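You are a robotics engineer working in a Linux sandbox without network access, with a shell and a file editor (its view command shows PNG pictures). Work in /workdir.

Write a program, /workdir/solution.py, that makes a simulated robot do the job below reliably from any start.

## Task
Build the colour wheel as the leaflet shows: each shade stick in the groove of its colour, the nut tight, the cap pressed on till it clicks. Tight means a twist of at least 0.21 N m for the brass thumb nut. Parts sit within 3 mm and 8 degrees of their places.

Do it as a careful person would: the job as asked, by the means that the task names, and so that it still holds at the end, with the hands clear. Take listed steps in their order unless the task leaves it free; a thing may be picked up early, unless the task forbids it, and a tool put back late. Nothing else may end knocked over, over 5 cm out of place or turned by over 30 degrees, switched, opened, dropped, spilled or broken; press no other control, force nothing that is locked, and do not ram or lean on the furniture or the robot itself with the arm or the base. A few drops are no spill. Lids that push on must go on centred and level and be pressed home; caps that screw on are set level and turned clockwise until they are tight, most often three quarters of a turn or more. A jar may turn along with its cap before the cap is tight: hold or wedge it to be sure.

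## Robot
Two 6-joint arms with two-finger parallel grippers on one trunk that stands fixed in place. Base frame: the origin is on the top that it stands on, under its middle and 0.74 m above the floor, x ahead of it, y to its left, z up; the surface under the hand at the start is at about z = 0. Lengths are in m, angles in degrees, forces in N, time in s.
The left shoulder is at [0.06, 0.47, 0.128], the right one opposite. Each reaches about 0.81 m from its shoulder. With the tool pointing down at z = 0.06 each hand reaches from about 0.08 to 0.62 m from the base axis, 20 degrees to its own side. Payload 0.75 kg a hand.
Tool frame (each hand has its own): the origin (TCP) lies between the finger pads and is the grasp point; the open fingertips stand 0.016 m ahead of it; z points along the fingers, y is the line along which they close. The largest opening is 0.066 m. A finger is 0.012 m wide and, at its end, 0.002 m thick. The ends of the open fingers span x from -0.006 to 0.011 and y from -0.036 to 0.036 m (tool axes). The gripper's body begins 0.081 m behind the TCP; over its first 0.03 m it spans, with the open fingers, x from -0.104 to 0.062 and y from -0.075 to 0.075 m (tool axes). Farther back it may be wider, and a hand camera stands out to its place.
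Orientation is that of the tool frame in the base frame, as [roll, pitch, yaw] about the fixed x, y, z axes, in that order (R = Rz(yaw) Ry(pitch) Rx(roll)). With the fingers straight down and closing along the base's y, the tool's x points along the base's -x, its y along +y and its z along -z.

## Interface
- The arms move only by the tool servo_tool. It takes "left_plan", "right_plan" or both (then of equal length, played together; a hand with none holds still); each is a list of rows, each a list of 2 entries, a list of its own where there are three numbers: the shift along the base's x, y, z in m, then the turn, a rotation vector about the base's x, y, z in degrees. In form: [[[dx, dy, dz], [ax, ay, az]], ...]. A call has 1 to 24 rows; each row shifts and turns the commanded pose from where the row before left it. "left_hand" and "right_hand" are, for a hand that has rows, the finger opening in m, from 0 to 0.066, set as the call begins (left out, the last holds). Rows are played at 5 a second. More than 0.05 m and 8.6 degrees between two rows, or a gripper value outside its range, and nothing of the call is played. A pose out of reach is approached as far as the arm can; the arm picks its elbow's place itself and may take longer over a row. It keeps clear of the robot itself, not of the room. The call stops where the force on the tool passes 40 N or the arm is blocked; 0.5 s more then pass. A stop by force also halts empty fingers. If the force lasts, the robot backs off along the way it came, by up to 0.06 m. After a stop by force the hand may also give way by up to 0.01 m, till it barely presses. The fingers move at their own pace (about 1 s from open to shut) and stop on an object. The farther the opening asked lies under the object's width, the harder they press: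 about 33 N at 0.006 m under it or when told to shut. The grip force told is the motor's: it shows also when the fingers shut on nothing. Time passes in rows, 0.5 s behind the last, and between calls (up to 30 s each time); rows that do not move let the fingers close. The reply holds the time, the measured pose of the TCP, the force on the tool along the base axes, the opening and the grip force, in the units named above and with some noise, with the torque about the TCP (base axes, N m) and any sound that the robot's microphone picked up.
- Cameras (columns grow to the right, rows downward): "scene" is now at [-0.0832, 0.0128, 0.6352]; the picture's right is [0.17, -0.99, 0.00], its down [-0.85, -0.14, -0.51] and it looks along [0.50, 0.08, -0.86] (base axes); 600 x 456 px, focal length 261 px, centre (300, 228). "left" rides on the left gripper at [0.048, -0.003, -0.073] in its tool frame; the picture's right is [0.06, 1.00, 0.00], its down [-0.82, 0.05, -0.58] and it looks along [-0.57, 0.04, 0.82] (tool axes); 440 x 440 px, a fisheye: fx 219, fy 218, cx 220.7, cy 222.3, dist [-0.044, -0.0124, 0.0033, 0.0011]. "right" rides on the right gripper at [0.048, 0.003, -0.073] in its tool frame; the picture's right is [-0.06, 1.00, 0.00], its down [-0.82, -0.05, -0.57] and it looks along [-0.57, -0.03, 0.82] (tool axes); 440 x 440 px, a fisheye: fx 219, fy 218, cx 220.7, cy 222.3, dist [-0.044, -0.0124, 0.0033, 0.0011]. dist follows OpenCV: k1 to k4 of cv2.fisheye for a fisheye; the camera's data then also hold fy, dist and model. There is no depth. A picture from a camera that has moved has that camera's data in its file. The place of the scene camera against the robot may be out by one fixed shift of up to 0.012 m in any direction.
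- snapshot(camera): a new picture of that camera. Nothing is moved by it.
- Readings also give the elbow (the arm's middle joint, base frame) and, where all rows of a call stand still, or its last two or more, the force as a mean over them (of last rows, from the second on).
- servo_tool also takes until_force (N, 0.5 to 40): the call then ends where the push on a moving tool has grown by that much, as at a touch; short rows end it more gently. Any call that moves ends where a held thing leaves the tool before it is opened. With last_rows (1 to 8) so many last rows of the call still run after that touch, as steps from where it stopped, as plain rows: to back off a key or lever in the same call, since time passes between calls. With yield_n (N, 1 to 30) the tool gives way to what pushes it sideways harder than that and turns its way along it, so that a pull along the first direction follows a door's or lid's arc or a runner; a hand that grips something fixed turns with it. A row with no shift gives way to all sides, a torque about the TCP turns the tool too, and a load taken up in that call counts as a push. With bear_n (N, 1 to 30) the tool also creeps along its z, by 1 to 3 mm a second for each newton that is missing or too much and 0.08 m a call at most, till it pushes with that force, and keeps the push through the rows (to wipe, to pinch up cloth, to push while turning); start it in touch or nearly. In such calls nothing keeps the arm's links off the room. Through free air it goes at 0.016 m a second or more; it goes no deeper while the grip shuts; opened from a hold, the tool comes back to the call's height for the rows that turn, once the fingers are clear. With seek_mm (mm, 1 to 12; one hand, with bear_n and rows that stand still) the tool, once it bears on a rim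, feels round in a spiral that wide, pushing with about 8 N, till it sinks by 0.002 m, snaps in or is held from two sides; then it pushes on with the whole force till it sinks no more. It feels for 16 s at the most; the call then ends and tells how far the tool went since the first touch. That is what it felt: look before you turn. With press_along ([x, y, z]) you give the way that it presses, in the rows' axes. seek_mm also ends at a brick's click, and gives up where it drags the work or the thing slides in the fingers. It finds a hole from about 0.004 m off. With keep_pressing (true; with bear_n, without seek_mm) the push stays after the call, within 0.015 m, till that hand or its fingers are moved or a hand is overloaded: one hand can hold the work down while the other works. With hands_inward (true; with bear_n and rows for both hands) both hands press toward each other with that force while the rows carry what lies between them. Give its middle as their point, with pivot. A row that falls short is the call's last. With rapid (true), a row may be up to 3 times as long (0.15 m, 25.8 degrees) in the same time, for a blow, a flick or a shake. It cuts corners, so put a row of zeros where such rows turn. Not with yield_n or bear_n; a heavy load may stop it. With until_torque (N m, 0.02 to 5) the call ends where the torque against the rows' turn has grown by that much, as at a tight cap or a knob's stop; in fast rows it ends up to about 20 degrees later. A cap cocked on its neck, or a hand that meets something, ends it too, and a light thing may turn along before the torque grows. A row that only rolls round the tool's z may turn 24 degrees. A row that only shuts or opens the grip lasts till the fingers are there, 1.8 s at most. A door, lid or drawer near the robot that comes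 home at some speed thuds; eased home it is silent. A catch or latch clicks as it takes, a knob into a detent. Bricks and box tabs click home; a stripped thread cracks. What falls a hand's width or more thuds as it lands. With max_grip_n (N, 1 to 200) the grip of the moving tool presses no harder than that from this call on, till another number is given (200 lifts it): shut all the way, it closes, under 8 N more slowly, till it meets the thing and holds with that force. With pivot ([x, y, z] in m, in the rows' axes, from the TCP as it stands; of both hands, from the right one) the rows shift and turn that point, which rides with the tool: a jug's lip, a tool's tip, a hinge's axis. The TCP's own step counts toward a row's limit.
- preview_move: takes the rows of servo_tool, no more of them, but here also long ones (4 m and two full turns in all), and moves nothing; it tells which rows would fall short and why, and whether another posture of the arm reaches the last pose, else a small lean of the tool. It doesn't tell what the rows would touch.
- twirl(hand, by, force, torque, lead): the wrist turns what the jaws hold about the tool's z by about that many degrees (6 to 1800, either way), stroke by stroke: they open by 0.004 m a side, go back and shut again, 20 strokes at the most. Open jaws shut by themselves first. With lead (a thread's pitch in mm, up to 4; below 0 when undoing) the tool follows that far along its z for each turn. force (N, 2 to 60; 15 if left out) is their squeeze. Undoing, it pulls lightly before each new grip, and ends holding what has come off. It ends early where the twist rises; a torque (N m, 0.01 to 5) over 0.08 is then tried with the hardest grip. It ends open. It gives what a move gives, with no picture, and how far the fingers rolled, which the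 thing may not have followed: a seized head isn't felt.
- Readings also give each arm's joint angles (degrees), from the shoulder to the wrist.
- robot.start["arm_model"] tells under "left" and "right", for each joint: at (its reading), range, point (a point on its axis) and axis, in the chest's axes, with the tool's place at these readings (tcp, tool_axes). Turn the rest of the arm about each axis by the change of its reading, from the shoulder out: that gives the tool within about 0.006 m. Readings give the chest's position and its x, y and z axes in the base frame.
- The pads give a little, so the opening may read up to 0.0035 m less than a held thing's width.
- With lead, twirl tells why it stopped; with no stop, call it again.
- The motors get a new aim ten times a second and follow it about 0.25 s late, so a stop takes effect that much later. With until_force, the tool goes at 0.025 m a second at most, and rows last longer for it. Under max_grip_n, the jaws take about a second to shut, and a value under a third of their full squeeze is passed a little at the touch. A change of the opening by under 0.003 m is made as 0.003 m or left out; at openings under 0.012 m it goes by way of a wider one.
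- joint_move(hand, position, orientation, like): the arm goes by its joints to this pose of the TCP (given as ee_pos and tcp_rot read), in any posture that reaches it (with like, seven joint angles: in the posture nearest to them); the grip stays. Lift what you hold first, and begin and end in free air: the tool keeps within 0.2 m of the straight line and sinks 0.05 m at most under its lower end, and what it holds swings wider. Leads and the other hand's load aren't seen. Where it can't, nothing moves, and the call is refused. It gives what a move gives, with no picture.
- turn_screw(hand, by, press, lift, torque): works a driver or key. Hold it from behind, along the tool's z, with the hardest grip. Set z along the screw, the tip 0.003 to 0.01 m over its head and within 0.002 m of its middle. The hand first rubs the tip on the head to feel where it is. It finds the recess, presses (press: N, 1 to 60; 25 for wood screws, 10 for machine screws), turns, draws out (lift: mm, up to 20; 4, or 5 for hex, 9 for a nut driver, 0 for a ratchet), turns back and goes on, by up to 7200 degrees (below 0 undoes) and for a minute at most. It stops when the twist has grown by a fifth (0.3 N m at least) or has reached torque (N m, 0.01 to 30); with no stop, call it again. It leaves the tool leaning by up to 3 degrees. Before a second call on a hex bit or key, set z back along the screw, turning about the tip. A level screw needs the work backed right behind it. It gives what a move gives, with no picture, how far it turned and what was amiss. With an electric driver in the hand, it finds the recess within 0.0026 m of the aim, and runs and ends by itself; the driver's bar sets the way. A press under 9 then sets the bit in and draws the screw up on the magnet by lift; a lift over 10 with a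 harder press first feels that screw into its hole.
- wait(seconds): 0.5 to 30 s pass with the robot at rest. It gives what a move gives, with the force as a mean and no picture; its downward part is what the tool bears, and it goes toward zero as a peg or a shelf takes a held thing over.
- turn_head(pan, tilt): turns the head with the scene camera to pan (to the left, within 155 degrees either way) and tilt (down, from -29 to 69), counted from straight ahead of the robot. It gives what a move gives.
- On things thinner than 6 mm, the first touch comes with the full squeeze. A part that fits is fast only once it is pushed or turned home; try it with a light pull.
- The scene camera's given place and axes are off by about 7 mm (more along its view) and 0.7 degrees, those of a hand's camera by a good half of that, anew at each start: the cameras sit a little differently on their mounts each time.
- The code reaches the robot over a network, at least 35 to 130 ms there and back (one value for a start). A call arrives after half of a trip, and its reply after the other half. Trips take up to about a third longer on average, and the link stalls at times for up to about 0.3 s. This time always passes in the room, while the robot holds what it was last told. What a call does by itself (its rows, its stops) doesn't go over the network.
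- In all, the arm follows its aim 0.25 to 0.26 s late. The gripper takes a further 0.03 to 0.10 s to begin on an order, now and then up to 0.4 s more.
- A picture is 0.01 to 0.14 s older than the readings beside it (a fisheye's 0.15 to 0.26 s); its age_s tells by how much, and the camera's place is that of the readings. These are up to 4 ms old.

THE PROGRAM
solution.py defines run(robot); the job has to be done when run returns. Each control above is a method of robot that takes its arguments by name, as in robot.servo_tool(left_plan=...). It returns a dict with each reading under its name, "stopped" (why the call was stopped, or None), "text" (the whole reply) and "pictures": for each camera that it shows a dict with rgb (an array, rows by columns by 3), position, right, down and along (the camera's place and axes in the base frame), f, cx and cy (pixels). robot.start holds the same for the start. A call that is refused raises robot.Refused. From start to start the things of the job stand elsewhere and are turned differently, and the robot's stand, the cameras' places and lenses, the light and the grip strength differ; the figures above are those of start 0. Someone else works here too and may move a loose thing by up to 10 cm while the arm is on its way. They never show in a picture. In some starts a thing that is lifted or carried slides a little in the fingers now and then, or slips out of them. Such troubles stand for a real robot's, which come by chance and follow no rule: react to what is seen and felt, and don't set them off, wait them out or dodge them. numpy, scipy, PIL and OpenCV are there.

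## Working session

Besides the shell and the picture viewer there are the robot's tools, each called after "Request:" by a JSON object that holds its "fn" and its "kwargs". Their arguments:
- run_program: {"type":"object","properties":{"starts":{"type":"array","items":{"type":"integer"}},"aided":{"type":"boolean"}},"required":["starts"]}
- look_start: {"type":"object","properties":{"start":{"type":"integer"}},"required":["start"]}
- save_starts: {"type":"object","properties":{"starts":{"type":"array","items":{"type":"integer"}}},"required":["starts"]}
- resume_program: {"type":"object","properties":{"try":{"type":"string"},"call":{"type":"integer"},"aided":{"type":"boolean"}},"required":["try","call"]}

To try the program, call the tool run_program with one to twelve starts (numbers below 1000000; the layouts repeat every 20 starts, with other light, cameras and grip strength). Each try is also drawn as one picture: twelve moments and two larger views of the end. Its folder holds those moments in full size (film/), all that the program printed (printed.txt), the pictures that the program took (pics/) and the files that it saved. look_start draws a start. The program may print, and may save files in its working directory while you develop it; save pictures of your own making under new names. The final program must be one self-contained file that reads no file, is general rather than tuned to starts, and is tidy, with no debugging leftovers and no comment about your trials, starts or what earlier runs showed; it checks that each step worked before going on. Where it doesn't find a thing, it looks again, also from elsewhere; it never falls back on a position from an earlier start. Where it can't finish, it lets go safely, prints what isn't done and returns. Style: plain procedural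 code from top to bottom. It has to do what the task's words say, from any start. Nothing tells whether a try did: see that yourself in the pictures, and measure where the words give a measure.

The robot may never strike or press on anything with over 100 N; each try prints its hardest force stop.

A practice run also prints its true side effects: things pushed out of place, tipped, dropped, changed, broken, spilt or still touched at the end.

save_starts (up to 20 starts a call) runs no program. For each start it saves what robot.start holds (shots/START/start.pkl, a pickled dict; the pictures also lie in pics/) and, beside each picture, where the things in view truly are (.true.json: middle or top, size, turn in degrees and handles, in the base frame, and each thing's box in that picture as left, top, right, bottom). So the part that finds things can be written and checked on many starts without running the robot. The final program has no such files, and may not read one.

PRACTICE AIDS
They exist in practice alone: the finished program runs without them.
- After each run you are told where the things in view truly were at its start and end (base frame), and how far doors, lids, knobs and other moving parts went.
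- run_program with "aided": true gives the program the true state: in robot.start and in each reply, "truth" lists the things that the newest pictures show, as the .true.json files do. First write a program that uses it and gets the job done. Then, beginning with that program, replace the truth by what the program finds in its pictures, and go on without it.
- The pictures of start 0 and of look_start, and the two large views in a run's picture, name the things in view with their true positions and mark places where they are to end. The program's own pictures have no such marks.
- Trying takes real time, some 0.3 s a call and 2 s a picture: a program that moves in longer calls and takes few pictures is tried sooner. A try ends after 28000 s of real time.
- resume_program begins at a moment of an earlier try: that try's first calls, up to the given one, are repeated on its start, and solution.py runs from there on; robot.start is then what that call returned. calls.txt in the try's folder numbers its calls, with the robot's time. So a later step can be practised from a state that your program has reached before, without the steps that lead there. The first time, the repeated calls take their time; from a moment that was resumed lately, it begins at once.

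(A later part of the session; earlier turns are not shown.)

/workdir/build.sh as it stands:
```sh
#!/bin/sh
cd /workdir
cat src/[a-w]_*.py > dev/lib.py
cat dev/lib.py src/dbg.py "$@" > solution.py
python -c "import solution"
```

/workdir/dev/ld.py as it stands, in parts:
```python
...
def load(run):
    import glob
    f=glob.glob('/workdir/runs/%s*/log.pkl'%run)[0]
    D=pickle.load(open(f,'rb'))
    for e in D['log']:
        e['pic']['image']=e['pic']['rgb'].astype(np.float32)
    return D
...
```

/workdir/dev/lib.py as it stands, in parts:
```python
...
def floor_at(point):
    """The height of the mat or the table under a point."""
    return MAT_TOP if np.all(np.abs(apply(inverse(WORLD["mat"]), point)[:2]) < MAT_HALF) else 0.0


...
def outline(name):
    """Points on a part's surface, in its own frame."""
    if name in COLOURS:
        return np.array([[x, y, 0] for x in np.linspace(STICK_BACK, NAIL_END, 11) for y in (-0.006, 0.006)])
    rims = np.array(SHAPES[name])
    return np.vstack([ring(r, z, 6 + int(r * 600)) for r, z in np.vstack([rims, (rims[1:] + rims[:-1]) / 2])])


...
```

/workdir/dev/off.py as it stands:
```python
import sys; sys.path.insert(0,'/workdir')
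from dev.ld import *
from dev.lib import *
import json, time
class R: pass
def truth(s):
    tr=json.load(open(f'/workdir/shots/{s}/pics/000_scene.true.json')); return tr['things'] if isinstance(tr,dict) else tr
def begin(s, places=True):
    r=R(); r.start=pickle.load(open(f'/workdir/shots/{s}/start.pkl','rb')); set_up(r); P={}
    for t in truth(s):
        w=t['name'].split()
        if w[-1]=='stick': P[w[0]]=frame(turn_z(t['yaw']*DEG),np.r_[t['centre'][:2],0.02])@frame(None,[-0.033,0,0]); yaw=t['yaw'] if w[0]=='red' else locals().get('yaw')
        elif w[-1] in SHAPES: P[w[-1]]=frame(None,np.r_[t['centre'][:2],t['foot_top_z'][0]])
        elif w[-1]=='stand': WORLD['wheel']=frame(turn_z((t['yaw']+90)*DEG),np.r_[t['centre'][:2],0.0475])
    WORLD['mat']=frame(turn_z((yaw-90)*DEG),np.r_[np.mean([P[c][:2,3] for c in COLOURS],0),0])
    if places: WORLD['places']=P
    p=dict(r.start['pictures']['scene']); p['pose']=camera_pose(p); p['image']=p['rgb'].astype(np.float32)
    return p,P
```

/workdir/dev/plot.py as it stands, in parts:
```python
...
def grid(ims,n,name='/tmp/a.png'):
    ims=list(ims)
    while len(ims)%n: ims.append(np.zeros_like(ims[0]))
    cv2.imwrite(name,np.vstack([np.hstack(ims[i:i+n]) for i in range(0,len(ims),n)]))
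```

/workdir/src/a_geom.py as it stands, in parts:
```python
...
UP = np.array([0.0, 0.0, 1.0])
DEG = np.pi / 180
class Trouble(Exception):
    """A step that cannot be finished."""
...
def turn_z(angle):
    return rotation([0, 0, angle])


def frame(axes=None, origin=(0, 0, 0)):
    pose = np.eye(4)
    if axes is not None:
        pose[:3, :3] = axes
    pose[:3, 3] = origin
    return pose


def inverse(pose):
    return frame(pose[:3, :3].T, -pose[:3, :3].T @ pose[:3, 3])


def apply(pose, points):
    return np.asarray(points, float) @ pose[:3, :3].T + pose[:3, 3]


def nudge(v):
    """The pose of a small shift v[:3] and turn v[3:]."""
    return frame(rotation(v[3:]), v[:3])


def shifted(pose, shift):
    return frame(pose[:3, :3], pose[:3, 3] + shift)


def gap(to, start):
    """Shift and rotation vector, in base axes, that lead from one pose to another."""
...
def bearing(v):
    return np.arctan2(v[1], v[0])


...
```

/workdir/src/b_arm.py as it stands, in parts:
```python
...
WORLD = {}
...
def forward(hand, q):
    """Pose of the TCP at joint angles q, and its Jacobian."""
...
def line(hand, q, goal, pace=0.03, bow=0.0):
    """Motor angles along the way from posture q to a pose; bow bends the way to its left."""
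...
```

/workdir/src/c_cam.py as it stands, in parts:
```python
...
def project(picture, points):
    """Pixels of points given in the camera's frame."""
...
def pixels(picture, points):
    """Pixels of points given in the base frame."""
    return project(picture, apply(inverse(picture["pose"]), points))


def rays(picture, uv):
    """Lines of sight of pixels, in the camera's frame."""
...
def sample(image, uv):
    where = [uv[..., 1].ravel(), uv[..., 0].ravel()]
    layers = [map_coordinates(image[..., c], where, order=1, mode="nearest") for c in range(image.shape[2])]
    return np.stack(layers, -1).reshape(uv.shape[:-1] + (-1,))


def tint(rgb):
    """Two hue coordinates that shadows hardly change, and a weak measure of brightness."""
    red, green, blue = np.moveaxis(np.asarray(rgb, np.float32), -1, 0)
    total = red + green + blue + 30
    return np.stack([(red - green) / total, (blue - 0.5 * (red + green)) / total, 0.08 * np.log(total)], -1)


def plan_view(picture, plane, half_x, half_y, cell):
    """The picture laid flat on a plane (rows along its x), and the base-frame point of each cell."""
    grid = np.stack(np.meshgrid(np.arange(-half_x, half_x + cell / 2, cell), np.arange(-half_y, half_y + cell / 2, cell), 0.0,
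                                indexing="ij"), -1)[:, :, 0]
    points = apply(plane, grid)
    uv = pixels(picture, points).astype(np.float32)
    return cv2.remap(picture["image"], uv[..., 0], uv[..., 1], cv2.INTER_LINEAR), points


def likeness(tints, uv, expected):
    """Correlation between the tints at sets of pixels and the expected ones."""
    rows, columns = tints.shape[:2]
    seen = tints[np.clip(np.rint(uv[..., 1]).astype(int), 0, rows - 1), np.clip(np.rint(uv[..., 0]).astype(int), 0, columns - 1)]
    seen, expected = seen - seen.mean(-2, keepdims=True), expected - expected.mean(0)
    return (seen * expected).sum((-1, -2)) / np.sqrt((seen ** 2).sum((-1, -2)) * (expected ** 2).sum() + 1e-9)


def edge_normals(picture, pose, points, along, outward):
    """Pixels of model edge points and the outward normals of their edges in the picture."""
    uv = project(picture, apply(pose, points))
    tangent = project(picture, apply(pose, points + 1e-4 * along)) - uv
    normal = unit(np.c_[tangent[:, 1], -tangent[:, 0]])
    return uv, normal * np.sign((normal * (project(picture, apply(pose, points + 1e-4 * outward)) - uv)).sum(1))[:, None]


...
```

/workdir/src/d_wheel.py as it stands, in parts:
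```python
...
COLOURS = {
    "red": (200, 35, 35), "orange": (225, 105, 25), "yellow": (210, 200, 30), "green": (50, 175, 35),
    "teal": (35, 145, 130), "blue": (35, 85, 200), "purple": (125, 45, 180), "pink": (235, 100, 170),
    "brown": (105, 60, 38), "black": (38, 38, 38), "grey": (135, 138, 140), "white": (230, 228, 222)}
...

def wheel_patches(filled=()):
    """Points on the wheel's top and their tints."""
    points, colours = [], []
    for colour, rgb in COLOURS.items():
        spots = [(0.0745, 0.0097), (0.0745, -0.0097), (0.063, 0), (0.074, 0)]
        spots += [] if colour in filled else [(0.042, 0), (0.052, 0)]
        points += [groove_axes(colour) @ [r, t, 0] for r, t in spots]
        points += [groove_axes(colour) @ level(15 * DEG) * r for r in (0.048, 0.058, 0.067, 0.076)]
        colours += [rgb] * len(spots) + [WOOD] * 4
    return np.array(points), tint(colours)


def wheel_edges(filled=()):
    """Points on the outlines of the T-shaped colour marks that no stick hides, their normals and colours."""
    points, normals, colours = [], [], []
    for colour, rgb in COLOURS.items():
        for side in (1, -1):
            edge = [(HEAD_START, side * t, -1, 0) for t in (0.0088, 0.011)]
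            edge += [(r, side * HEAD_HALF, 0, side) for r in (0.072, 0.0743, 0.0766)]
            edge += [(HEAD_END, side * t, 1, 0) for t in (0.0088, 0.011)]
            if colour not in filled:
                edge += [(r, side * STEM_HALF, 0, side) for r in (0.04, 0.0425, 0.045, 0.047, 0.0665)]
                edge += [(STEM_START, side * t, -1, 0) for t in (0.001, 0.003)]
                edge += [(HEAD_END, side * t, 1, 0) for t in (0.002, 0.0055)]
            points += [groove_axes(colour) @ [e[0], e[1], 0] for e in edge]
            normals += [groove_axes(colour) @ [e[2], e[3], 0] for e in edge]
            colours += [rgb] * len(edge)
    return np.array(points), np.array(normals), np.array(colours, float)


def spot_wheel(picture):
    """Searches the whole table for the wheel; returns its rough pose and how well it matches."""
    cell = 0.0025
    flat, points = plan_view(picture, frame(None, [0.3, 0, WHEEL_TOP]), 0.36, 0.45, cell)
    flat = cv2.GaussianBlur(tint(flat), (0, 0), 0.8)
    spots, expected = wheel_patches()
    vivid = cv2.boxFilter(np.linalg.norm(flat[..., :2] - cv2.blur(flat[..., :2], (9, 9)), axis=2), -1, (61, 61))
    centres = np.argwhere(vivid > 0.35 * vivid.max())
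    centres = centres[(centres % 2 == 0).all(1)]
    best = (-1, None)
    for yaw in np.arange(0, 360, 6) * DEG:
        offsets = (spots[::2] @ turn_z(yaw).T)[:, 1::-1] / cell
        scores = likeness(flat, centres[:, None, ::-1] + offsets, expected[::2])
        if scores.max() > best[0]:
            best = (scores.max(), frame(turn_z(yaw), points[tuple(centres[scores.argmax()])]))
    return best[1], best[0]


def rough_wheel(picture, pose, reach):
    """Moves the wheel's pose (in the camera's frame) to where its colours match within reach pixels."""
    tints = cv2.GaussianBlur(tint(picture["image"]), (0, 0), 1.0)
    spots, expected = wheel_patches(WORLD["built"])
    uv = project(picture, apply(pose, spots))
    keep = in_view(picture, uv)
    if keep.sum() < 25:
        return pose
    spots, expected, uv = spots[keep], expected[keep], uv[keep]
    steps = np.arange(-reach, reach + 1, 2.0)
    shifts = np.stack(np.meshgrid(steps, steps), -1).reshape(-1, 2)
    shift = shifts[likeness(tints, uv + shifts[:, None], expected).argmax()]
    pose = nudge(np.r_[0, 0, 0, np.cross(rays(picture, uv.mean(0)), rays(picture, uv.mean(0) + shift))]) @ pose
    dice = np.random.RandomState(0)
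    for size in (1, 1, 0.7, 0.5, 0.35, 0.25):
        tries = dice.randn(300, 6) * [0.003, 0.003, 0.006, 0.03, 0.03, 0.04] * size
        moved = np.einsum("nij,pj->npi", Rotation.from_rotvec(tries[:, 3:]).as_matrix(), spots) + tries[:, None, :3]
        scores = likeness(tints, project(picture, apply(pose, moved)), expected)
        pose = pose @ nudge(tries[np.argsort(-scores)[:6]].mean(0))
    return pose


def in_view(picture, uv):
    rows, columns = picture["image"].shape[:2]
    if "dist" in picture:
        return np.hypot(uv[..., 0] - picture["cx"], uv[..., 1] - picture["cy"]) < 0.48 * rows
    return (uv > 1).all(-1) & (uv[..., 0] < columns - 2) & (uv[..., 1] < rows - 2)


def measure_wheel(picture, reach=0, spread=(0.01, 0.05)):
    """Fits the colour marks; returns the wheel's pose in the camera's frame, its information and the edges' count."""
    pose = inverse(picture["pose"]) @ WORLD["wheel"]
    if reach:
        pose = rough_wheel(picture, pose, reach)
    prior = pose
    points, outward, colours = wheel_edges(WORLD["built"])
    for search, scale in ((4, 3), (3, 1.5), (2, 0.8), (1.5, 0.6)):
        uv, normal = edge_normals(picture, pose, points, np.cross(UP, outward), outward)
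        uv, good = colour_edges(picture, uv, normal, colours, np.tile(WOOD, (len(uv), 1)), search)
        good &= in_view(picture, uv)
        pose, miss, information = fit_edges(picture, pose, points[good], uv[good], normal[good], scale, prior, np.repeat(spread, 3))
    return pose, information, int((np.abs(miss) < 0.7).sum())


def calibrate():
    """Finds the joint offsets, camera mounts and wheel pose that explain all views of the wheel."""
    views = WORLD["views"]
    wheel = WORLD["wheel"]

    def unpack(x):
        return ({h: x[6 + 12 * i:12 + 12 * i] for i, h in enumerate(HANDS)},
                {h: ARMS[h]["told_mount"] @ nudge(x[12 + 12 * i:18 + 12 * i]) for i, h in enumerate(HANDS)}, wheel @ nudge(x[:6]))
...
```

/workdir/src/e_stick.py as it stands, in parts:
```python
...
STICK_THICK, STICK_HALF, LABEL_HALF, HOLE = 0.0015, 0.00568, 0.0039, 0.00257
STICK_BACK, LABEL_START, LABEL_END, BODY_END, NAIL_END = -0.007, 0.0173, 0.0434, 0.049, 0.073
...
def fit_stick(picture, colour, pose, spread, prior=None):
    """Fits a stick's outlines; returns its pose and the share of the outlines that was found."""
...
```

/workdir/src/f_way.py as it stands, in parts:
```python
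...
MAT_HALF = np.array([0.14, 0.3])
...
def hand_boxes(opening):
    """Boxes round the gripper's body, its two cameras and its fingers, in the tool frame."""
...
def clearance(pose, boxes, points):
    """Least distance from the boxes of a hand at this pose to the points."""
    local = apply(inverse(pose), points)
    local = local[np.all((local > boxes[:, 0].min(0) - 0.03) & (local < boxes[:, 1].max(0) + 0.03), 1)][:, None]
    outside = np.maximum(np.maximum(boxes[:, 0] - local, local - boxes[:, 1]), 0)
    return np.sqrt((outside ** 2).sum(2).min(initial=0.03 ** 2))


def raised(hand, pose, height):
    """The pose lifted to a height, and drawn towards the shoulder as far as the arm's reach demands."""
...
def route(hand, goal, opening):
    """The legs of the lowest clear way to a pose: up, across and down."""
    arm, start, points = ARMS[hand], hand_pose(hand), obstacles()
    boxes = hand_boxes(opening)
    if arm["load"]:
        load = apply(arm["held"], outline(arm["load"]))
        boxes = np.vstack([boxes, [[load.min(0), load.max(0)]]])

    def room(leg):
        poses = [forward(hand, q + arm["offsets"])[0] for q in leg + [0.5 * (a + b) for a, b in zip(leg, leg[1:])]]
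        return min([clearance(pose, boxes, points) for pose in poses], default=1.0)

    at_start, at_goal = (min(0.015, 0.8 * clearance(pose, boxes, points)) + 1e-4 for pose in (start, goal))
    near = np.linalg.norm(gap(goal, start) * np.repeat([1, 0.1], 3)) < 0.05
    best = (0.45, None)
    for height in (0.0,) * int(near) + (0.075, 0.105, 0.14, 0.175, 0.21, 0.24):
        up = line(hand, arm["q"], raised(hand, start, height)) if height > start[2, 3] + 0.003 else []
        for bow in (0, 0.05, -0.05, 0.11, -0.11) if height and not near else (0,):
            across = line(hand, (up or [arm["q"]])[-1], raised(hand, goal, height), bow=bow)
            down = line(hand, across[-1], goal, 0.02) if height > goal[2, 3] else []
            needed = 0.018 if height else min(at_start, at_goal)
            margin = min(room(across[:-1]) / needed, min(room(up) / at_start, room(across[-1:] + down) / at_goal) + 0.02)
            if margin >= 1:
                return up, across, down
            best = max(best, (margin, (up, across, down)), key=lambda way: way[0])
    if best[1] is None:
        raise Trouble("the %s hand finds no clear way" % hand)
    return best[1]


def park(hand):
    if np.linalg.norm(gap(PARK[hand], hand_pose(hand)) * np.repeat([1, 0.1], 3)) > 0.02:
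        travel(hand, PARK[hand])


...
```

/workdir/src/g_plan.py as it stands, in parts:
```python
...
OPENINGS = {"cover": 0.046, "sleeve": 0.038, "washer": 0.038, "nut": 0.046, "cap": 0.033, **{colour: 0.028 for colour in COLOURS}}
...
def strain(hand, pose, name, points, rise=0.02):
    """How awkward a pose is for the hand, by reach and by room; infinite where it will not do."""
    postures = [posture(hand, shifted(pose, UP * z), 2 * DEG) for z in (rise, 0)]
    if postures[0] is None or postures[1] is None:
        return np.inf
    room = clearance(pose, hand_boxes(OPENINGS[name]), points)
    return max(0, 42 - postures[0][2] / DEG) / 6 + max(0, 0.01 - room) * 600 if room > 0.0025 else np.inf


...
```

```bash
cd /workdir; python - <<'E'
s=open('src/f_way.py').read()
i=s.index('    def room(leg):'); j=s.index('def park(')
s=s[:i]+'''    ends = [(pose[:3, 3], 0.8 * clearance(pose, boxes, points) + 1e-4) for pose in (start, goal)]

    def margin(q):
        pose = forward(hand, q + arm["offsets"])[0]
        return clearance(pose, boxes, points) / min([0.018] + [room + 0.15 * np.linalg.norm(pose[:3, 3] - end) for end, room in ends])

    near = np.linalg.norm(gap(goal, start) * np.repeat([1, 0.1], 3)) < 0.05
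    best = (0.45, None)
    for height in (0.0,) * int(near) + (0.075, 0.105, 0.14, 0.175, 0.21, 0.24):
        up = line(hand, arm["q"], raised(hand, start, height)) if height > start[2, 3] + 0.003 else []
        for bow in (0, 0.05, -0.05, 0.11, -0.11) if height and not near else (0,):
            across = line(hand, (up or [arm["q"]])[-1], raised(hand, goal, height), bow=bow)
            down = line(hand, across[-1], goal, 0.02) if height > goal[2, 3] else []
            path = np.array([arm["q"]] + up + across + down)
            least = min(map(margin, np.vstack([path[1:], (path[1:] + path[:-1]) / 2])))
            if least >= 1:
                return up, across, down
            best = max(best, (least, (up, across, down)), key=lambda way: way[0])
    if best[1] is None:
        raise Trouble("the %s hand finds no clear way" % hand)
    return best[1]


'''+s[j:]
s=s.replace("boxes = np.vstack([boxes, [[load.min(0), load.max(0)]]])\n\n","boxes = np.vstack([boxes, [[load.min(0), load.max(0)]]])\n")
open('src/f_way.py','w').write(s)
s=open('src/g_plan.py').read()
s=s.replace('''    room = clearance(pose, hand_boxes(OPENINGS[name]), points)
    return max(0, 42 - postures[0][2] / DEG) / 6 + max(0, 0.01 - room) * 600 if room > 0.0025 else np.inf''','''    room, above = (clearance(shifted(pose, UP * z), hand_boxes(OPENINGS[name]), points) for z in (0, 0.015))
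    if room < 0.002:
        return np.inf
    return max(0, 42 - postures[0][2] / DEG) / 6 + max(0, 0.005 - room) * 400 + max(0, 0.012 - above) * 500''')
open('src/g_plan.py','w').write(s)

s=open('src/c_cam.py').read()
s=s.replace('''def plan_view(''','''def tone(rgb):
    """Colours on a scale where light and colour cast only add a constant."""
    return np.log(np.asarray(rgb, np.float32) + 20)


def plan_view(''')
s=s.replace('''def edge_normals(''','''def in_view(picture, uv):
    rows, columns = picture["image"].shape[:2]
    if "dist" in picture:
        return np.hypot(uv[..., 0] - picture["cx"], uv[..., 1] - picture["cy"]) < 0.48 * rows
    return (uv > 1).all(-1) & (uv[..., 0] < columns - 2) & (uv[..., 1] < rows - 2)


def rough_fit(picture, scale, pose, spots, colours, reach, spread):
    """Moves a pose (in the camera's frame), first by up to reach pixels, to where its spots show these colours."""
    image = cv2.GaussianBlur(scale(picture["image"]), (0, 0), 1.0)
    uv = project(picture, apply(pose, spots))
    keep = in_view(picture, uv)
    if keep.sum() < 25:
        return pose
    spots, expected, uv = spots[keep], scale(colours)[keep], uv[keep]
    steps = np.arange(-reach, reach + 1, 2.0)
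    shifts = np.stack(np.meshgrid(steps, steps), -1).reshape(-1, 2)
    shift = shifts[likeness(image, uv + shifts[:, None], expected).argmax()]
    pose = nudge(np.r_[0, 0, 0, np.cross(rays(picture, uv.mean(0)), rays(picture, uv.mean(0) + shift))]) @ pose
    dice = np.random.RandomState(0)
    for size in (1, 1, 0.7, 0.5, 0.35, 0.25):
        tries = dice.randn(300, 6) * spread * size
        moved = np.einsum("nij,pj->npi", Rotation.from_rotvec(tries[:, 3:]).as_matrix(), spots) + tries[:, None, :3]
        scores = likeness(image, project(picture, apply(pose, moved)), expected)
        pose = pose @ nudge(tries[np.argsort(-scores)[:6]].mean(0))
    return pose


def edge_normals(''')
open('src/c_cam.py','w').write(s)
s=open('src/d_wheel.py').read()
i=s.index('def rough_wheel'); j=s.index('def measure_wheel')
s=s[:i]+s[j:]
s=s.replace("pose = rough_wheel(picture, pose, reach)","pose = rough_fit(picture, tint, pose, *wheel_patches(), reach, [0.003, 0.003, 0.006, 0.03, 0.03, 0.04])")
s=s.replace('def wheel_patches(filled=()):\n    """Points on the wheel\'s top and their tints."""','def wheel_patches():\n    """Points on the wheel\'s top and their colours."""')
s=s.replace('''        spots = [(0.0745, 0.0097), (0.0745, -0.0097), (0.063, 0), (0.074, 0)]
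        spots += [] if colour in filled else [(0.042, 0), (0.052, 0)]
''','''        spots = [(0.0745, 0.0097), (0.0745, -0.0097), (0.063, 0)]
        spots += [(0.054, 0), (0.072, 0), (0.095, 0)] if colour in WORLD["built"] else [(0.042, 0), (0.052, 0), (0.074, 0)]
''').replace("return np.array(points), tint(colours)","return np.array(points), np.array(colours, float)")
s=s.replace("def wheel_edges(filled=()):","def wheel_edges():").replace("if colour not in filled:",'if colour not in WORLD["built"]:').replace('wheel_edges(WORLD["built"])','wheel_edges()')
s=s.replace("spots, expected = wheel_patches()\n    vivid","spots, colours = wheel_patches()\n    vivid").replace("offsets, expected[::2])","offsets, tint(colours[::2]))")
s=s.rstrip('\n')+'\n'
open('src/d_wheel.py','w').write(s)
E
cat >> src/e_stick.py <<'E'


def stick_paint(colour, x, y):
    """The colours at points in the plane of a stick; a middling grey stands for what lies under it."""
    body = (np.abs(y) < STICK_HALF) & (x > STICK_BACK) & (x < BODY_END) & (np.hypot(x, y) > HOLE)
    label = (np.abs(y) < LABEL_HALF) & (x > LABEL_START) & (x < LABEL_END)
    nail = (np.abs(y) < 0.0062) & (x >= BODY_END) & (x < NAIL_END)
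    return np.where((label | nail)[..., None], COLOURS[colour], np.where(body[..., None], COLOURS["white"], (140, 137, 130)))


def stick_colour(picture, pose):
    """The colour that a stick's label shows, judged against its white body."""
    label = [[x, y, 0] for x in np.arange(0.021, 0.041, 0.002) for y in (-0.002, 0, 0.002)]
    body = [[x, y, 0] for x in np.arange(0.006, 0.015, 0.002) for y in (-0.003, 0, 0.003)]
    label, body = (np.median(sample(picture["image"], pixels(picture, apply(pose, spots))), 0) for spots in (label, body))
    seen = label / body * COLOURS["white"]
    return min(COLOURS, key=lambda colour: np.linalg.norm((tint(seen) - tint(COLOURS[colour])) * [1, 1, 3]))


def see_stick(picture, colour, pose, reach):
    """Finds a stick within reach pixels of where it is expected; returns its pose, or None."""
    middle = frame(None, [0.025, 0, 0])
    x, y = (grid.ravel() for grid in np.meshgrid(np.arange(-0.0105, 0.068, 0.0033), [-0.008, -0.0048, -0.002, 0, 0.002, 0.0048, 0.008]))
    x, y = x[(x < BODY_END) | (np.abs(y) < 0.003)], y[(x < BODY_END) | (np.abs(y) < 0.003)]
    spread = np.array([0.003, 0.003, 0.004, 0.04, 0.06, 0.05])
    fits = [fit_stick(picture, colour, pose, spread)]
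    if fits[0][1] < 0.85:
        for loose in (0.7, 1.6):
            guess = rough_fit(picture, tone, inverse(picture["pose"]) @ pose @ middle, np.c_[x - 0.025, y, 0 * x],
                              stick_paint(colour, x, y), reach, spread * loose)
            guess = picture["pose"] @ guess @ inverse(middle)
            fits.append(fit_stick(picture, colour, guess, spread, frame(pose[:3, :3], guess[:3, 3])))
    pose, share = max(fits, key=lambda fit: fit[1])
    return pose if share > 0.6 and stick_colour(picture, pose) == colour else None
E
cat > src/h_find.py <<'E'


# ---------------------------------------------------------------- finding things on the table

TABLE = np.array([0.28, 0.0, 0.0])
TABLE_HALF = (0.3, 0.48)
RACK_TOP = 0.02


def spot_mat(picture):
    """The pose of the grey mat's middle."""
    cell = 0.003
    flat, points = plan_view(picture, frame(None, TABLE + UP * 0.004), 0.4, 0.54, cell)
    grey = tint(flat)[..., 1]
    grey = np.clip(grey, *np.percentile(grey, [35, 80]))
    x, y = np.meshgrid(np.arange(-66, 67) * cell, np.arange(-114, 115) * cell, indexing="ij")
    best = (-np.inf, None)
    for yaw in np.arange(-12, 12.1, 1.0) * DEG:
        depth = np.minimum(MAT_HALF[0] - np.abs(x * np.cos(yaw) + y * np.sin(yaw)), MAT_HALF[1] - np.abs(y * np.cos(yaw) - x * np.sin(yaw)))
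        border = np.clip(depth / cell, -1, 1) * (np.abs(depth) < 0.016)
        scores = cv2.filter2D(grey - grey.mean(), -1, (border - border.mean()).astype(np.float32))
        if scores.max() > best[0]:
            best = (scores.max(), frame(turn_z(yaw), points.reshape(-1, 3)[scores.argmax()] * [1, 1, 0]))
    return best[1]


def unexplained(picture, points):
    """Which points are in view and neither hidden by the wheel nor part of the leaflet."""
    eye, wheel = picture["pose"][:3, 3], WORLD["wheel"][:3, 3]
    sight = eye + (points - eye) * ((eye[2] - wheel[2]) / (eye[2] - points[..., 2:]))
    covered = (np.linalg.norm(sight - wheel, axis=-1) < 0.085) & (points[..., 2] < wheel[2] - 0.01)
    local = apply(inverse(WORLD["mat"]), points)
    beyond = (local[..., 0] > MAT_HALF[0] + 0.035) | ((local[..., 0] > 0.05) & (local[..., 1] < -MAT_HALF[1] - 0.04))
    return in_view(picture, pixels(picture, points)) & ~covered & ~beyond


def peaks(scores, count, apart):
    """Indices of the highest scores that lie some cells apart."""
    scores, found = scores.copy(), []
    for _ in range(count):
        row, column = np.unravel_index(scores.argmax(), scores.shape)
        found.append((row, column))
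        scores[max(0, row - apart):row + apart + 1, max(0, column - apart):column + apart + 1] = -1
    return found


def spot_sticks(picture, colours, height, headings):
    """For each colour the likeliest poses of a stick at this height, with their scores."""
    cell, half = 0.002, 24
    flat, points = plan_view(picture, frame(None, TABLE + UP * height), *TABLE_HALF, cell)
    flat, allowed = tone(flat), unexplained(picture, points)
    fine = np.arange(-2 * half - 0.5, 2 * half + 1) * cell / 2
    x, y = np.meshgrid(fine, fine, indexing="ij")
    scores = np.empty((len(colours), len(headings)) + flat.shape[:2], np.float32)
    for k, heading in enumerate(headings):
        along, across = x * np.cos(heading) + y * np.sin(heading), y * np.cos(heading) - x * np.sin(heading)
        window = ((np.abs(along) < 0.046) & (np.abs(across) < 0.013))[::2, ::2].astype(np.float32)
        window /= window.sum()
        variance = (cv2.filter2D(flat ** 2, -1, window) - cv2.filter2D(flat, -1, window) ** 2).sum(2)
        for c, colour in enumerate(colours):
            paint = cv2.resize(stick_paint(colour, along + 0.033, across).astype(np.float32), window.shape, interpolation=cv2.INTER_AREA)
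            paint = tone(cv2.GaussianBlur(paint, (0, 0), 1.0))
            paint -= np.tensordot(window, paint, 2)
            power = (window[..., None] * paint ** 2).sum()
            product = sum(cv2.filter2D(flat[..., i], -1, window * paint[..., i]) for i in range(3))
            scores[c, k] = product / np.sqrt(power * (np.maximum(variance, 0) + 0.15 * power)) * allowed
    return {colour: [(scores[c, :, i, j].max(), frame(turn_z(headings[scores[c, :, i, j].argmax()]), points[i, j]) @ frame(None, [-0.033, 0, 0]))
                     for i, j in peaks(scores[c].max(0), 6, 10)] for c, colour in enumerate(colours)}
E
cat > dev/p2.py <<'E'
from off import *
for s in range(20):
    p,P=begin(s); t=time.time(); M=WORLD['mat']; W=WORLD['wheel']
    m=spot_mat(p); w,sc=spot_wheel(p); WORLD['mat']=m; WORLD['wheel']=w
    d=(w[:3,3]-W[:3,3])
    yaw=bearing(m[:3,0])
    F=spot_sticks(p,list(COLOURS),0.02,[yaw+np.pi/2,yaw-np.pi/2])
    out=[]
    for c in COLOURS:
        e=[np.linalg.norm(T[:2,3]-d[:2]-P[c][:2,3])*1e3 for _,T in F[c]]
        k=int(np.argmin(e)); other=max(F[c][i][0] for i in range(6) if i!=k)
        out.append('%.0f/%.0f:%.0f'%(100*F[c][k][0],100*other,e[k]))
    print(s,round(time.time()-t),((m[:2,3]-M[:2,3]-d[:2])*1e3).round(),round((yaw-bearing(M[:3,0]))/DEG),(d[:2]*1e3).round(),round(sc,2),' '.join(out))
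E
./build.sh; cd dev; python p2.py
```

```text
0 2 [-1. -2.] 1 [6. 3.] 0.91 63/61:6 59/63:5 62/60:7 66/62:3 66/63:6 67/59:4 66/58:6 71/64:4 67/72:5 71/59:7 73/80:3 79/68:7
1 2 [4. 0.] 0 [-15.   2.] 0.91 68/66:3 59/68:2 62/61:3 65/67:2 66/65:42 69/61:2 68/65:3 74/74:4 75/77:2 74/65:2 77/81:2 89/69:3
2 2 [-1. -6.] 0 [ 5. 17.] 0.89 60/64:1 50/62:9 56/56:4 61/64:9 56/64:4 64/59:9 68/63:2 76/74:8 71/73:9 69/62:3 73/80:9 85/71:4
3 2 [6. 2.] 0 [2. 6.] 0.95 67/68:5 60/67:7 67/62:4 69/61:3 60/66:8 71/55:5 70/63:5 74/69:7 75/70:3 68/65:8 77/76:5 84/67:7
4 2 [0. 1.] 0 [6. 1.] 0.97 60/64:1 53/61:6 60/56:1 62/61:6 56/58:3 63/55:6 62/55:1 72/62:5 71/71:7 70/65:1 65/69:6 83/68:1
5 2 [ 3. -1.] 0 [ -5. -13.] 0.94 56/59:7 58/59:172 48/54:6 59/53:5 51/57:7 60/50:5 61/56:8 72/73:5 65/64:6 57/66:7 75/74:5 87/70:5
6 2 [ 3. -2.] 0 [ 5. -3.] 0.98 64/61:5 60/63:2 66/61:5 65/57:4 64/63:5 68/58:4 63/55:5 66/60:2 67/67:4 67/59:5 63/76:2 80/65:5
7 2 [1. 4.] 0 [-13.   7.] 0.97 61/62:4 53/60:6 64/55:5 62/62:5 58/61:4 66/54:6 67/58:4 72/67:5 69/71:5 70/62:4 69/72:6 84/71:4
8 2 [5. 2.] 0 [-5. 12.] 0.94 63/68:4 56/65:2 66/59:4 69/62:2 64/63:6 68/57:2 70/62:4 78/71:2 74/72:4 67/64:4 73/80:2 87/71:4
9 2 [ 6. -2.] 0 [-20.  -3.] 0.96 65/63:7 51/65:3 58/56:8 70/57:5 52/60:39 64/55:5 63/55:8 67/67:3 69/66:5 66/63:7 62/70:39 85/69:6
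10 2 [1. 1.] 0 [ 3. -6.] 0.99 63/62:0 55/64:2 62/58:0 66/55:2 52/63:2 67/57:2 64/58:0 72/71:2 68/63:2 61/64:0 70/73:2 88/71:0
11 2 [-1. -0.] 0 [ 7. -7.] 0.98 59/66:2 60/64:0 62/61:2 63/60:0 62/63:1 68/55:0 65/63:1 76/70:0 74/68:0 63/64:2 80/84:2 87/75:2
12 2 [2. 4.] 0 [15. 23.] 0.92 60/61:8 58/61:2 59/59:5 60/62:2 57/62:9 62/58:1 65/61:5 76/71:2 67/70:2 65/58:8 77/78:2 86/73:5
13 3 [2. 1.] 1 [-5.  3.] 0.94 68/63:1 57/66:4 63/58:1 67/61:3 65/63:1 67/58:3 60/58:1 66/61:4 68/73:4 72/60:1 65/77:4 76/63:2
14 2 [ 2. -2.] 0 [-2.  7.] 0.95 56/64:1 53/61:1 56/56:1 63/63:1 59/63:3 67/57:1 62/61:1 68/69:1 71/72:1 70/63:1 72/72:1 85/70:1
15 2 [ 2. -0.] 0 [-5.  2.] 0.93 64/65:2 56/64:5 60/58:2 67/62:2 63/61:3 65/57:4 67/59:0 75/70:6 72/71:2 68/63:3 76/82:4 85/68:2
16 2 [ 7. -3.] 0 [10.  2.] 0.95 64/64:9 58/64:7 67/60:5 70/65:4 62/64:11 69/57:4 71/62:7 73/72:7 70/75:4 72/61:9 70/75:5 87/70:7
17 2 [ 3. -6.] 1 [-2. 13.] 0.94 62/59:12 54/61:4 59/56:11 65/58:6 62/57:10 61/55:6 63/52:12 68/59:4 65/68:5 69/60:10 64/73:3 81/72:11
18 2 [-1.  1.] 0 [-7.  9.] 0.97 67/66:5 59/67:4 63/59:4 64/63:4 65/62:7 66/59:4 60/61:4 74/71:6 73/71:4 68/63:6 76/76:4 88/74:5
19 2 [-2. -4.] 0 [-5.  2.] 0.98 69/62:4 62/66:7 63/62:6 69/61:7 65/61:4 65/58:7 69/54:6 69/64:7 67/72:7 72/59:4 65/68:7 80/68:4
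```

```bash
cd /workdir; python - <<'E'
s=open('src/c_cam.py').read()
s=s.replace('''    """Colours on a scale where light and colour cast only add a constant."""
    return np.log(np.asarray(rgb, np.float32) + 20)''','''    """Colours on a scale where light and colour cast only add a constant, with hue counting for more than brightness."""
    logs = np.log(np.asarray(rgb, np.float32) + 20)
    return logs - 0.6 * logs.mean(-1, keepdims=True)''')
open('src/c_cam.py','w').write(s)
E
./build.sh; cd dev; python p2.py | cut -d' ' -f1,7- | head -8
cat > v2.py <<'E'
from off import *
ims=[]
for s in range(20):
    p,P=begin(s); m=spot_mat(p); w,_=spot_wheel(p); d=(w[:3,3]-WORLD['wheel'][:3,3])*[1,1,0]
    f,_=plan_view(p,frame(turn_z(np.pi),P['washer'][:3,3]+d+[0.03,0,0]),0.075,0.04,0.0007); ims.append(bgr(f,1,s))
grid(ims,10,'/tmp/b.png')
D=load('008')
grid([bgr(e['pic']['rgb'],0.5,i) for i,e in enumerate(D['log']) if e['camera']!='scene' and i>18],8)
print(len(D['log']))
E
python v2.py
```

```text
0 3.] 0.91 74/60:6 70/66:4 76/63:7 76/53:3 67/62:6 75/56:4 76/54:7 71/68:4 72/68:5 70/59:7 71/72:3 78/63:7
1   2.] 0.91 73/59:3 66/63:2 72/57:3 71/50:2 53/56:4 69/54:2 73/50:3 73/68:3 73/71:2 73/59:2 74/74:2 88/67:3
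2 5. 17.] 0.89 65/53:3 57/57:9 64/51:4 70/49:9 54/53:4 67/52:9 69/49:2 71/65:7 71/62:9 69/60:3 71/77:9 84/66:4
3 6.] 0.95 76/62:5 69/69:7 79/59:4 78/51:3 62/60:8 74/57:5 77/55:5 75/69:7 78/70:3 67/58:8 75/66:5 84/66:7
4 1.] 0.97 73/60:1 65/64:6 73/58:1 74/53:6 63/59:1 72/58:6 73/54:1 72/66:5 74/66:7 69/65:1 62/62:6 82/63:1
5 [ -5. -13.] 0.94 64/53:7 55/57:5 59/49:8 68/50:5 55/52:8 64/52:5 68/47:7 69/66:5 68/61:6 56/66:7 73/63:5 87/68:5
6 [ 5. -3.] 0.98 76/62:5 73/71:2 80/66:5 78/56:4 68/65:5 78/61:4 76/59:5 71/66:2 73/68:4 66/58:5 61/69:2 79/61:5
7   7.] 0.97 73/57:4 63/67:6 77/56:4 74/52:6 62/60:4 73/56:6 76/55:4 71/69:6 72/66:5 69/62:4 67/66:6 84/66:4
56
```

View /tmp/a.png

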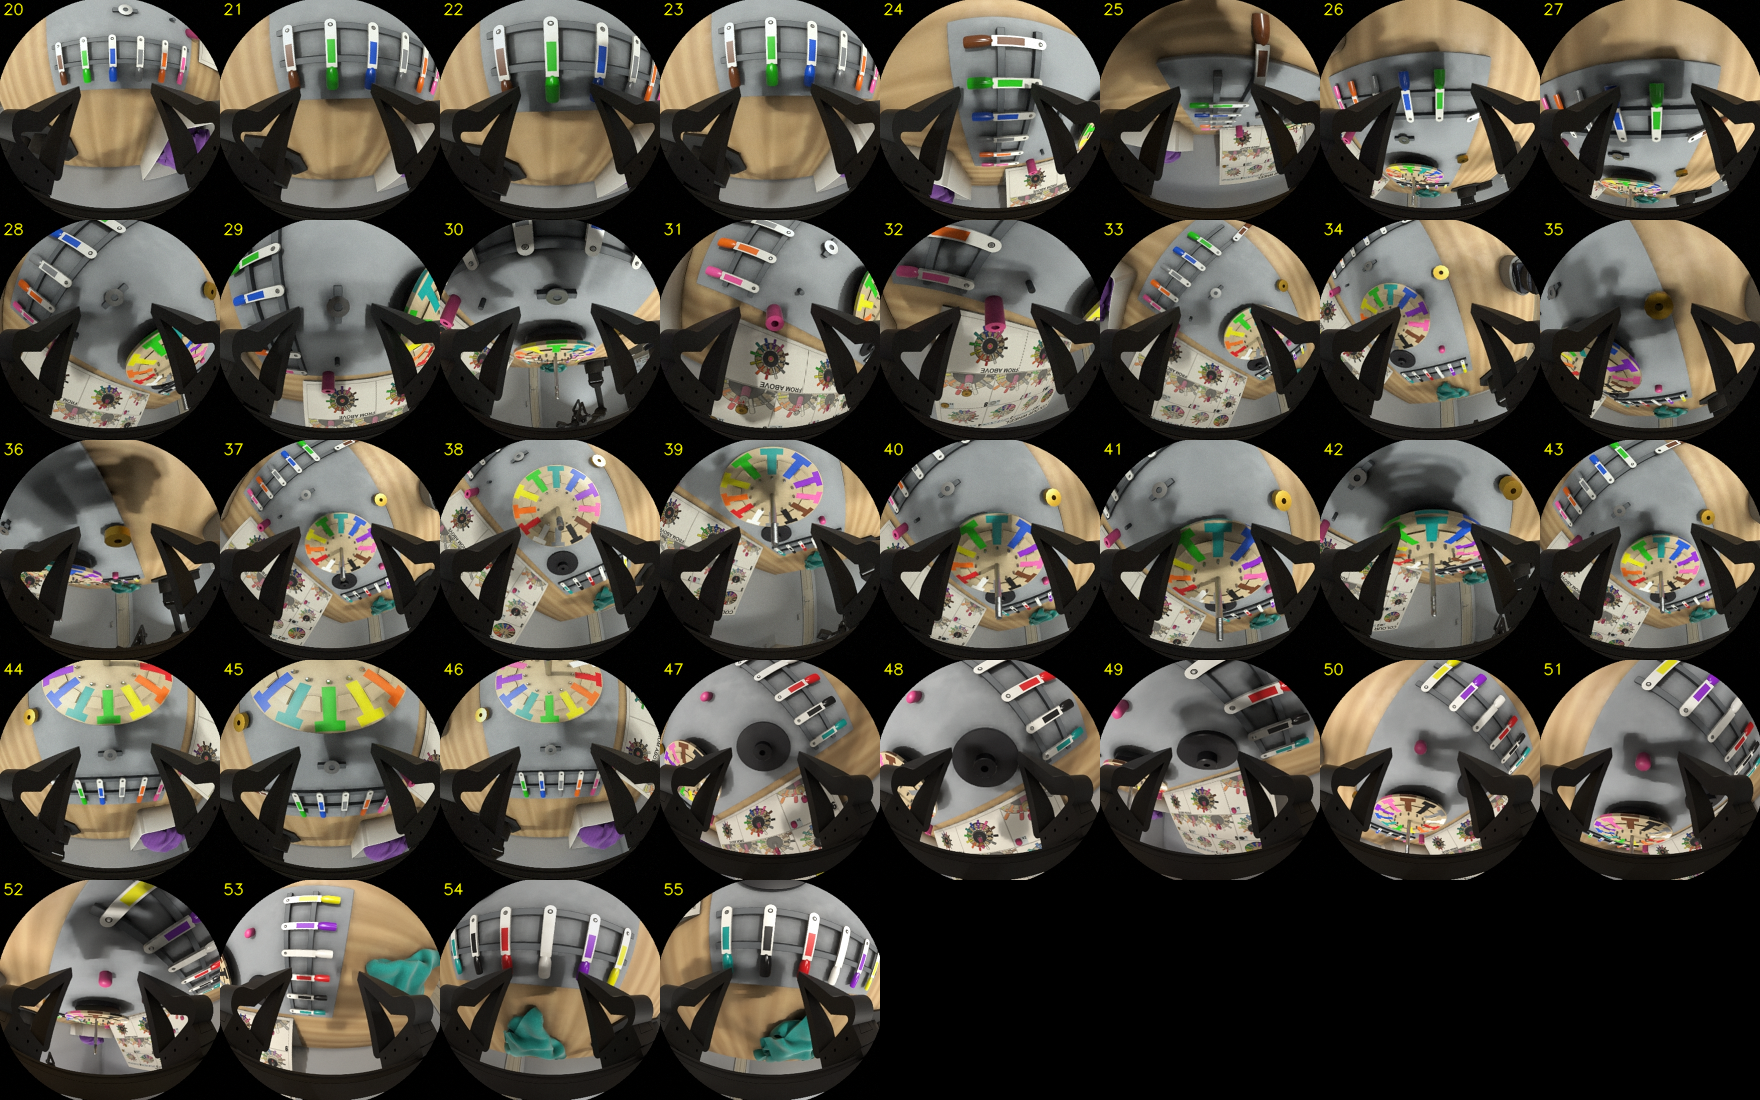

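```bash
cd /workdir; cat >> src/h_find.py <<'E'


def ring_mean(image, inner, outer, cell):
    """The mean of a plan view over a ring round each cell."""
    steps = np.arange(-int(outer / cell) - 1, int(outer / cell) + 2) * cell
    radius = np.hypot(*np.meshgrid(steps, steps))
    weights = np.clip((outer - radius) / cell + 0.5, 0, 1) * np.clip((radius - inner) / cell + 0.5 + (inner == 0), 0, 1)
    return cv2.filter2D(image, -1, (weights / weights.sum()).astype(np.float32))


def spot_round(picture, name):
    """The likeliest places of a round part, with their scores, leaving out the places of the other parts."""
    cell = 0.0015
    height = {"cover": 0.006, "sleeve": 0.016, "washer": 0.006, "nut": 0.013, "cap": 0.011}[name]
    flat, points = plan_view(picture, frame(None, TABLE + UP * (height + 0.005)), *TABLE_HALF, cell)
    hue, light = tint(flat), np.log(flat.sum(2) + 40)
    if name == "cover":
        dark = np.clip((np.median(light) - light - 0.4) / 0.5, 0, 1) * (np.linalg.norm(hue[..., :2], axis=2) < 0.17)
        scores = ring_mean(dark, 0, 0.04, cell) - 1.5 * ring_mean(dark, 0.049, 0.058, cell)
    elif name == "nut":
        yellow = np.clip(-hue[..., 1] - 1.5 * np.maximum(0, np.abs(hue[..., 0] - 0.09) - 0.07), 0, 0.4)
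        scores = 6 * (ring_mean(yellow, 0.005, 0.013, cell) - ring_mean(yellow, 0.019, 0.025, cell))
        scores += 1.5 * np.minimum(ring_mean(light, 0.007, 0.012, cell) - ring_mean(light, 0, 0.003, cell), 0.4)
        scores *= np.clip(ring_mean(yellow, 0.005, 0.013, cell) / 0.1, 0, 1)
    elif name == "washer":
        inside, outside = ring_mean(light, 0.005, 0.01, cell), ring_mean(light, 0.014, 0.019, cell)
        rough = np.sqrt(np.maximum(ring_mean(light ** 2, 0.005, 0.01, cell) - inside ** 2, 0))
        rough += np.sqrt(np.maximum(ring_mean(light ** 2, 0.014, 0.019, cell) - outside ** 2, 0))
        scores = np.abs(inside - outside) / (rough + 0.1) * np.clip(2 - 20 * np.linalg.norm(ring_mean(hue, 0.005, 0.01, cell)[..., :2], axis=2), 0, 1)
    else:
        pink = np.clip((hue[..., 0] - 0.1) / 0.15, 0, 1) * np.clip((0.5 * hue[..., 0] + hue[..., 1] + 0.03) / 0.08, 0, 1) * (hue[..., 1] < 0.15)
        pink = pink.astype(np.float32)
        scores = ring_mean(pink, 0, 0.016, cell) if name == "sleeve" else ring_mean(pink, 0, 0.007, cell) - 2 * ring_mean(pink, 0.015, 0.021, cell)
    others = [apply(pose, outline(other)) for other, pose in WORLD["places"].items() if other != name] + [[[0, 0, 0]]]
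    free = cKDTree(np.vstack(others)[:, :2]).query(points[..., :2], distance_upper_bound=0.02)[0] > 0.011
    scores = scores * (free & unexplained(picture, points) & (np.hypot(points[..., 0], points[..., 1]) > 0.05))
    return [(scores[cell], frame(None, np.r_[points[cell][:2], floor_at(points[cell])])) for cell in peaks(scores, 4, 15)]
E
./build.sh; cd dev; cat > p3.py <<'E'
from off import *
ims=[]
for s in range(20):
    p,P=begin(s); W=WORLD['wheel']; w,_=spot_wheel(p); p['pose']=shifted(p['pose'],(W[:3,3]-w[:3,3])*[1,1,0]); WORLD['mat']=spot_mat(p)
    WORLD['places']={c:P[c] for c in COLOURS}; out=[]; t=time.time()
    f,_=plan_view(p,frame(turn_z(np.pi),[0.30,0,0.015]),0.27,0.42,0.0025); im=bgr(f,1,s)
    for n in ('cover','sleeve','cap','nut','washer'):
        F=spot_round(p,n); WORLD['places'][n]=T=F[0][1]
        out.append('%s %.2f/%.2f'%(n,F[0][0],F[1][0])+(' e%.0f'%(1e3*np.linalg.norm(T[:2,3]-P[n][:2,3])) if n in P else ' (%.3f %.3f)'%tuple(T[:2,3])))
        u,v=int((0.42-T[1,3])/0.0025),int((0.57-T[0,3])/0.0025); cv2.circle(im,(u,v),11,(0,0,255)); cv2.putText(im,n[:2],(u+10,v),0,0.4,(0,0,0))
    print(s,round(time.time()-t),' | '.join(out), (apply(inverse(WORLD['mat']),P['washer'][:3,3])*1e3).round()); ims.append(im)
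grid(ims,5)
E
python p3.py
```

```text
0 1 cover 1.00/0.29 e5 | sleeve 0.76/0.49 e15 | cap 0.97/0.57 (0.255 0.150) | nut 2.01/0.70 (0.186 -0.045) | washer 1.32/0.74 e5 [  -2. -148.   16.]
1 1 cover 1.00/0.31 e6 | sleeve 0.69/0.37 e14 | cap 0.86/0.26 (0.192 0.162) | nut 1.54/0.41 (0.160 -0.075) | washer 1.55/1.29 e730 [  -4. -149.   16.]
2 1 cover 1.00/0.27 e3 | sleeve 0.75/0.48 e17 | cap 0.82/0.52 (0.126 -0.111) | nut 1.54/0.61 (0.321 0.323) | washer 1.61/1.24 e514 [  -1. -143.   16.]
3 1 cover 1.00/0.30 e8 | sleeve 0.72/0.33 e14 | cap 0.91/0.24 (0.231 -0.159) | nut 2.14/0.61 (0.153 -0.016) | washer 1.46/0.95 e444 [  -5. -152.   16.]
4 1 cover 0.99/0.33 e3 | sleeve 0.74/0.46 e10 | cap 0.93/0.45 (0.262 -0.106) | nut 2.13/0.73 (0.289 0.177) | washer 1.28/1.23 e705 [  -0. -152.   16.]
5 1 cover 0.88/0.29 e6 | sleeve 0.67/0.31 e9 | cap 0.71/0.22 (0.100 -0.126) | nut 1.97/0.80 (0.252 0.048) | washer 1.34/0.89 e7 [  -1. -148.   16.]
6 1 cover 1.00/0.43 e4 | sleeve 0.76/0.34 e3 | cap 1.00/0.47 (0.081 0.102) | nut 2.17/0.81 (0.169 0.065) | washer 1.01/0.92 e6 [  -2. -148.   16.]
7 1 cover 1.00/0.33 e4 | sleeve 0.71/0.36 e5 | cap 0.97/0.22 (0.256 -0.153) | nut 2.14/0.66 (0.201 0.176) | washer 1.82/1.26 e705 [  -0. -152.   16.]
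8 1 cover 1.00/0.28 e3 | sleeve 0.72/0.35 e13 | cap 0.86/0.16 (0.196 -0.076) | nut 2.11/0.58 (0.286 0.164) | washer 1.25/1.22 e7 [  -3. -152.   16.]
9 1 cover 1.00/0.45 e6 | sleeve 0.73/0.45 e13 | cap 0.98/0.45 (0.307 0.053) | nut 2.11/0.71 (0.249 -0.073) | washer 1.23/0.90 e10 [  -7. -148.   16.]
10 1 cover 0.89/0.30 e1 | sleeve 0.66/0.39 e14 | cap 0.90/0.42 (0.154 -0.204) | nut 1.57/0.61 (0.100 -0.166) | washer 1.74/1.63 e773 [  -1. -151.   16.]
11 1 cover 1.00/0.26 e3 | sleeve 0.65/0.27 e7 | cap 0.86/0.26 (0.036 -0.087) | nut 1.86/0.49 (0.301 0.129) | washer 1.84/1.33 e477 [  -0. -152.   16.]
12 1 cover 0.98/0.25 e5 | sleeve 0.69/0.33 e10 | cap 0.82/0.39 (0.235 -0.070) | nut 2.00/0.75 (0.276 0.177) | washer 3.29/1.45 e523 [  -2. -155.   16.]
13 1 cover 0.99/0.44 e2 | sleeve 0.77/0.37 e11 | cap 0.95/0.46 (0.154 0.189) | nut 1.82/0.79 (0.148 -0.118) | washer 0.23/0.22 e89 [  -5. -151.   16.]
14 1 cover 1.00/0.32 e5 | sleeve 0.68/0.32 e5 | cap 0.91/0.42 (0.214 0.156) | nut 0.60/0.57 (0.466 -0.121) | washer 2.08/1.22 e705 [  -3. -149.   16.]
15 1 cover 1.00/0.30 e3 | sleeve 0.75/0.43 e16 | cap 0.94/0.41 (0.304 0.126) | nut 1.53/0.62 (0.088 0.159) | washer 2.03/1.36 e477 [  -3. -149.   16.]
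16 1 cover 1.00/0.30 e10 | sleeve 0.76/0.45 e18 | cap 0.98/0.53 (0.151 0.042) | nut 1.99/0.72 (0.147 0.128) | washer 2.01/1.16 e682 [  -5. -149.   16.]
17 1 cover 1.00/0.29 e6 | sleeve 0.69/0.32 e10 | cap 0.88/0.18 (0.073 -0.100) | nut 2.07/0.59 (0.196 0.068) | washer 1.22/0.99 e681 [  -7. -145.   16.]
18 1 cover 0.97/0.34 e6 | sleeve 0.68/0.34 e5 | cap 0.92/0.30 (0.153 -0.196) | nut 1.79/0.58 (0.214 0.110) | washer 1.31/1.16 e2 [   2. -151.   16.]
19 1 cover 1.00/0.28 e4 | sleeve 0.76/0.43 e12 | cap 0.87/0.34 (0.021 -0.160) | nut 2.19/0.58 (0.145 -0.027) | washer 1.02/1.00 e407 [   1. -145.   16.]
```

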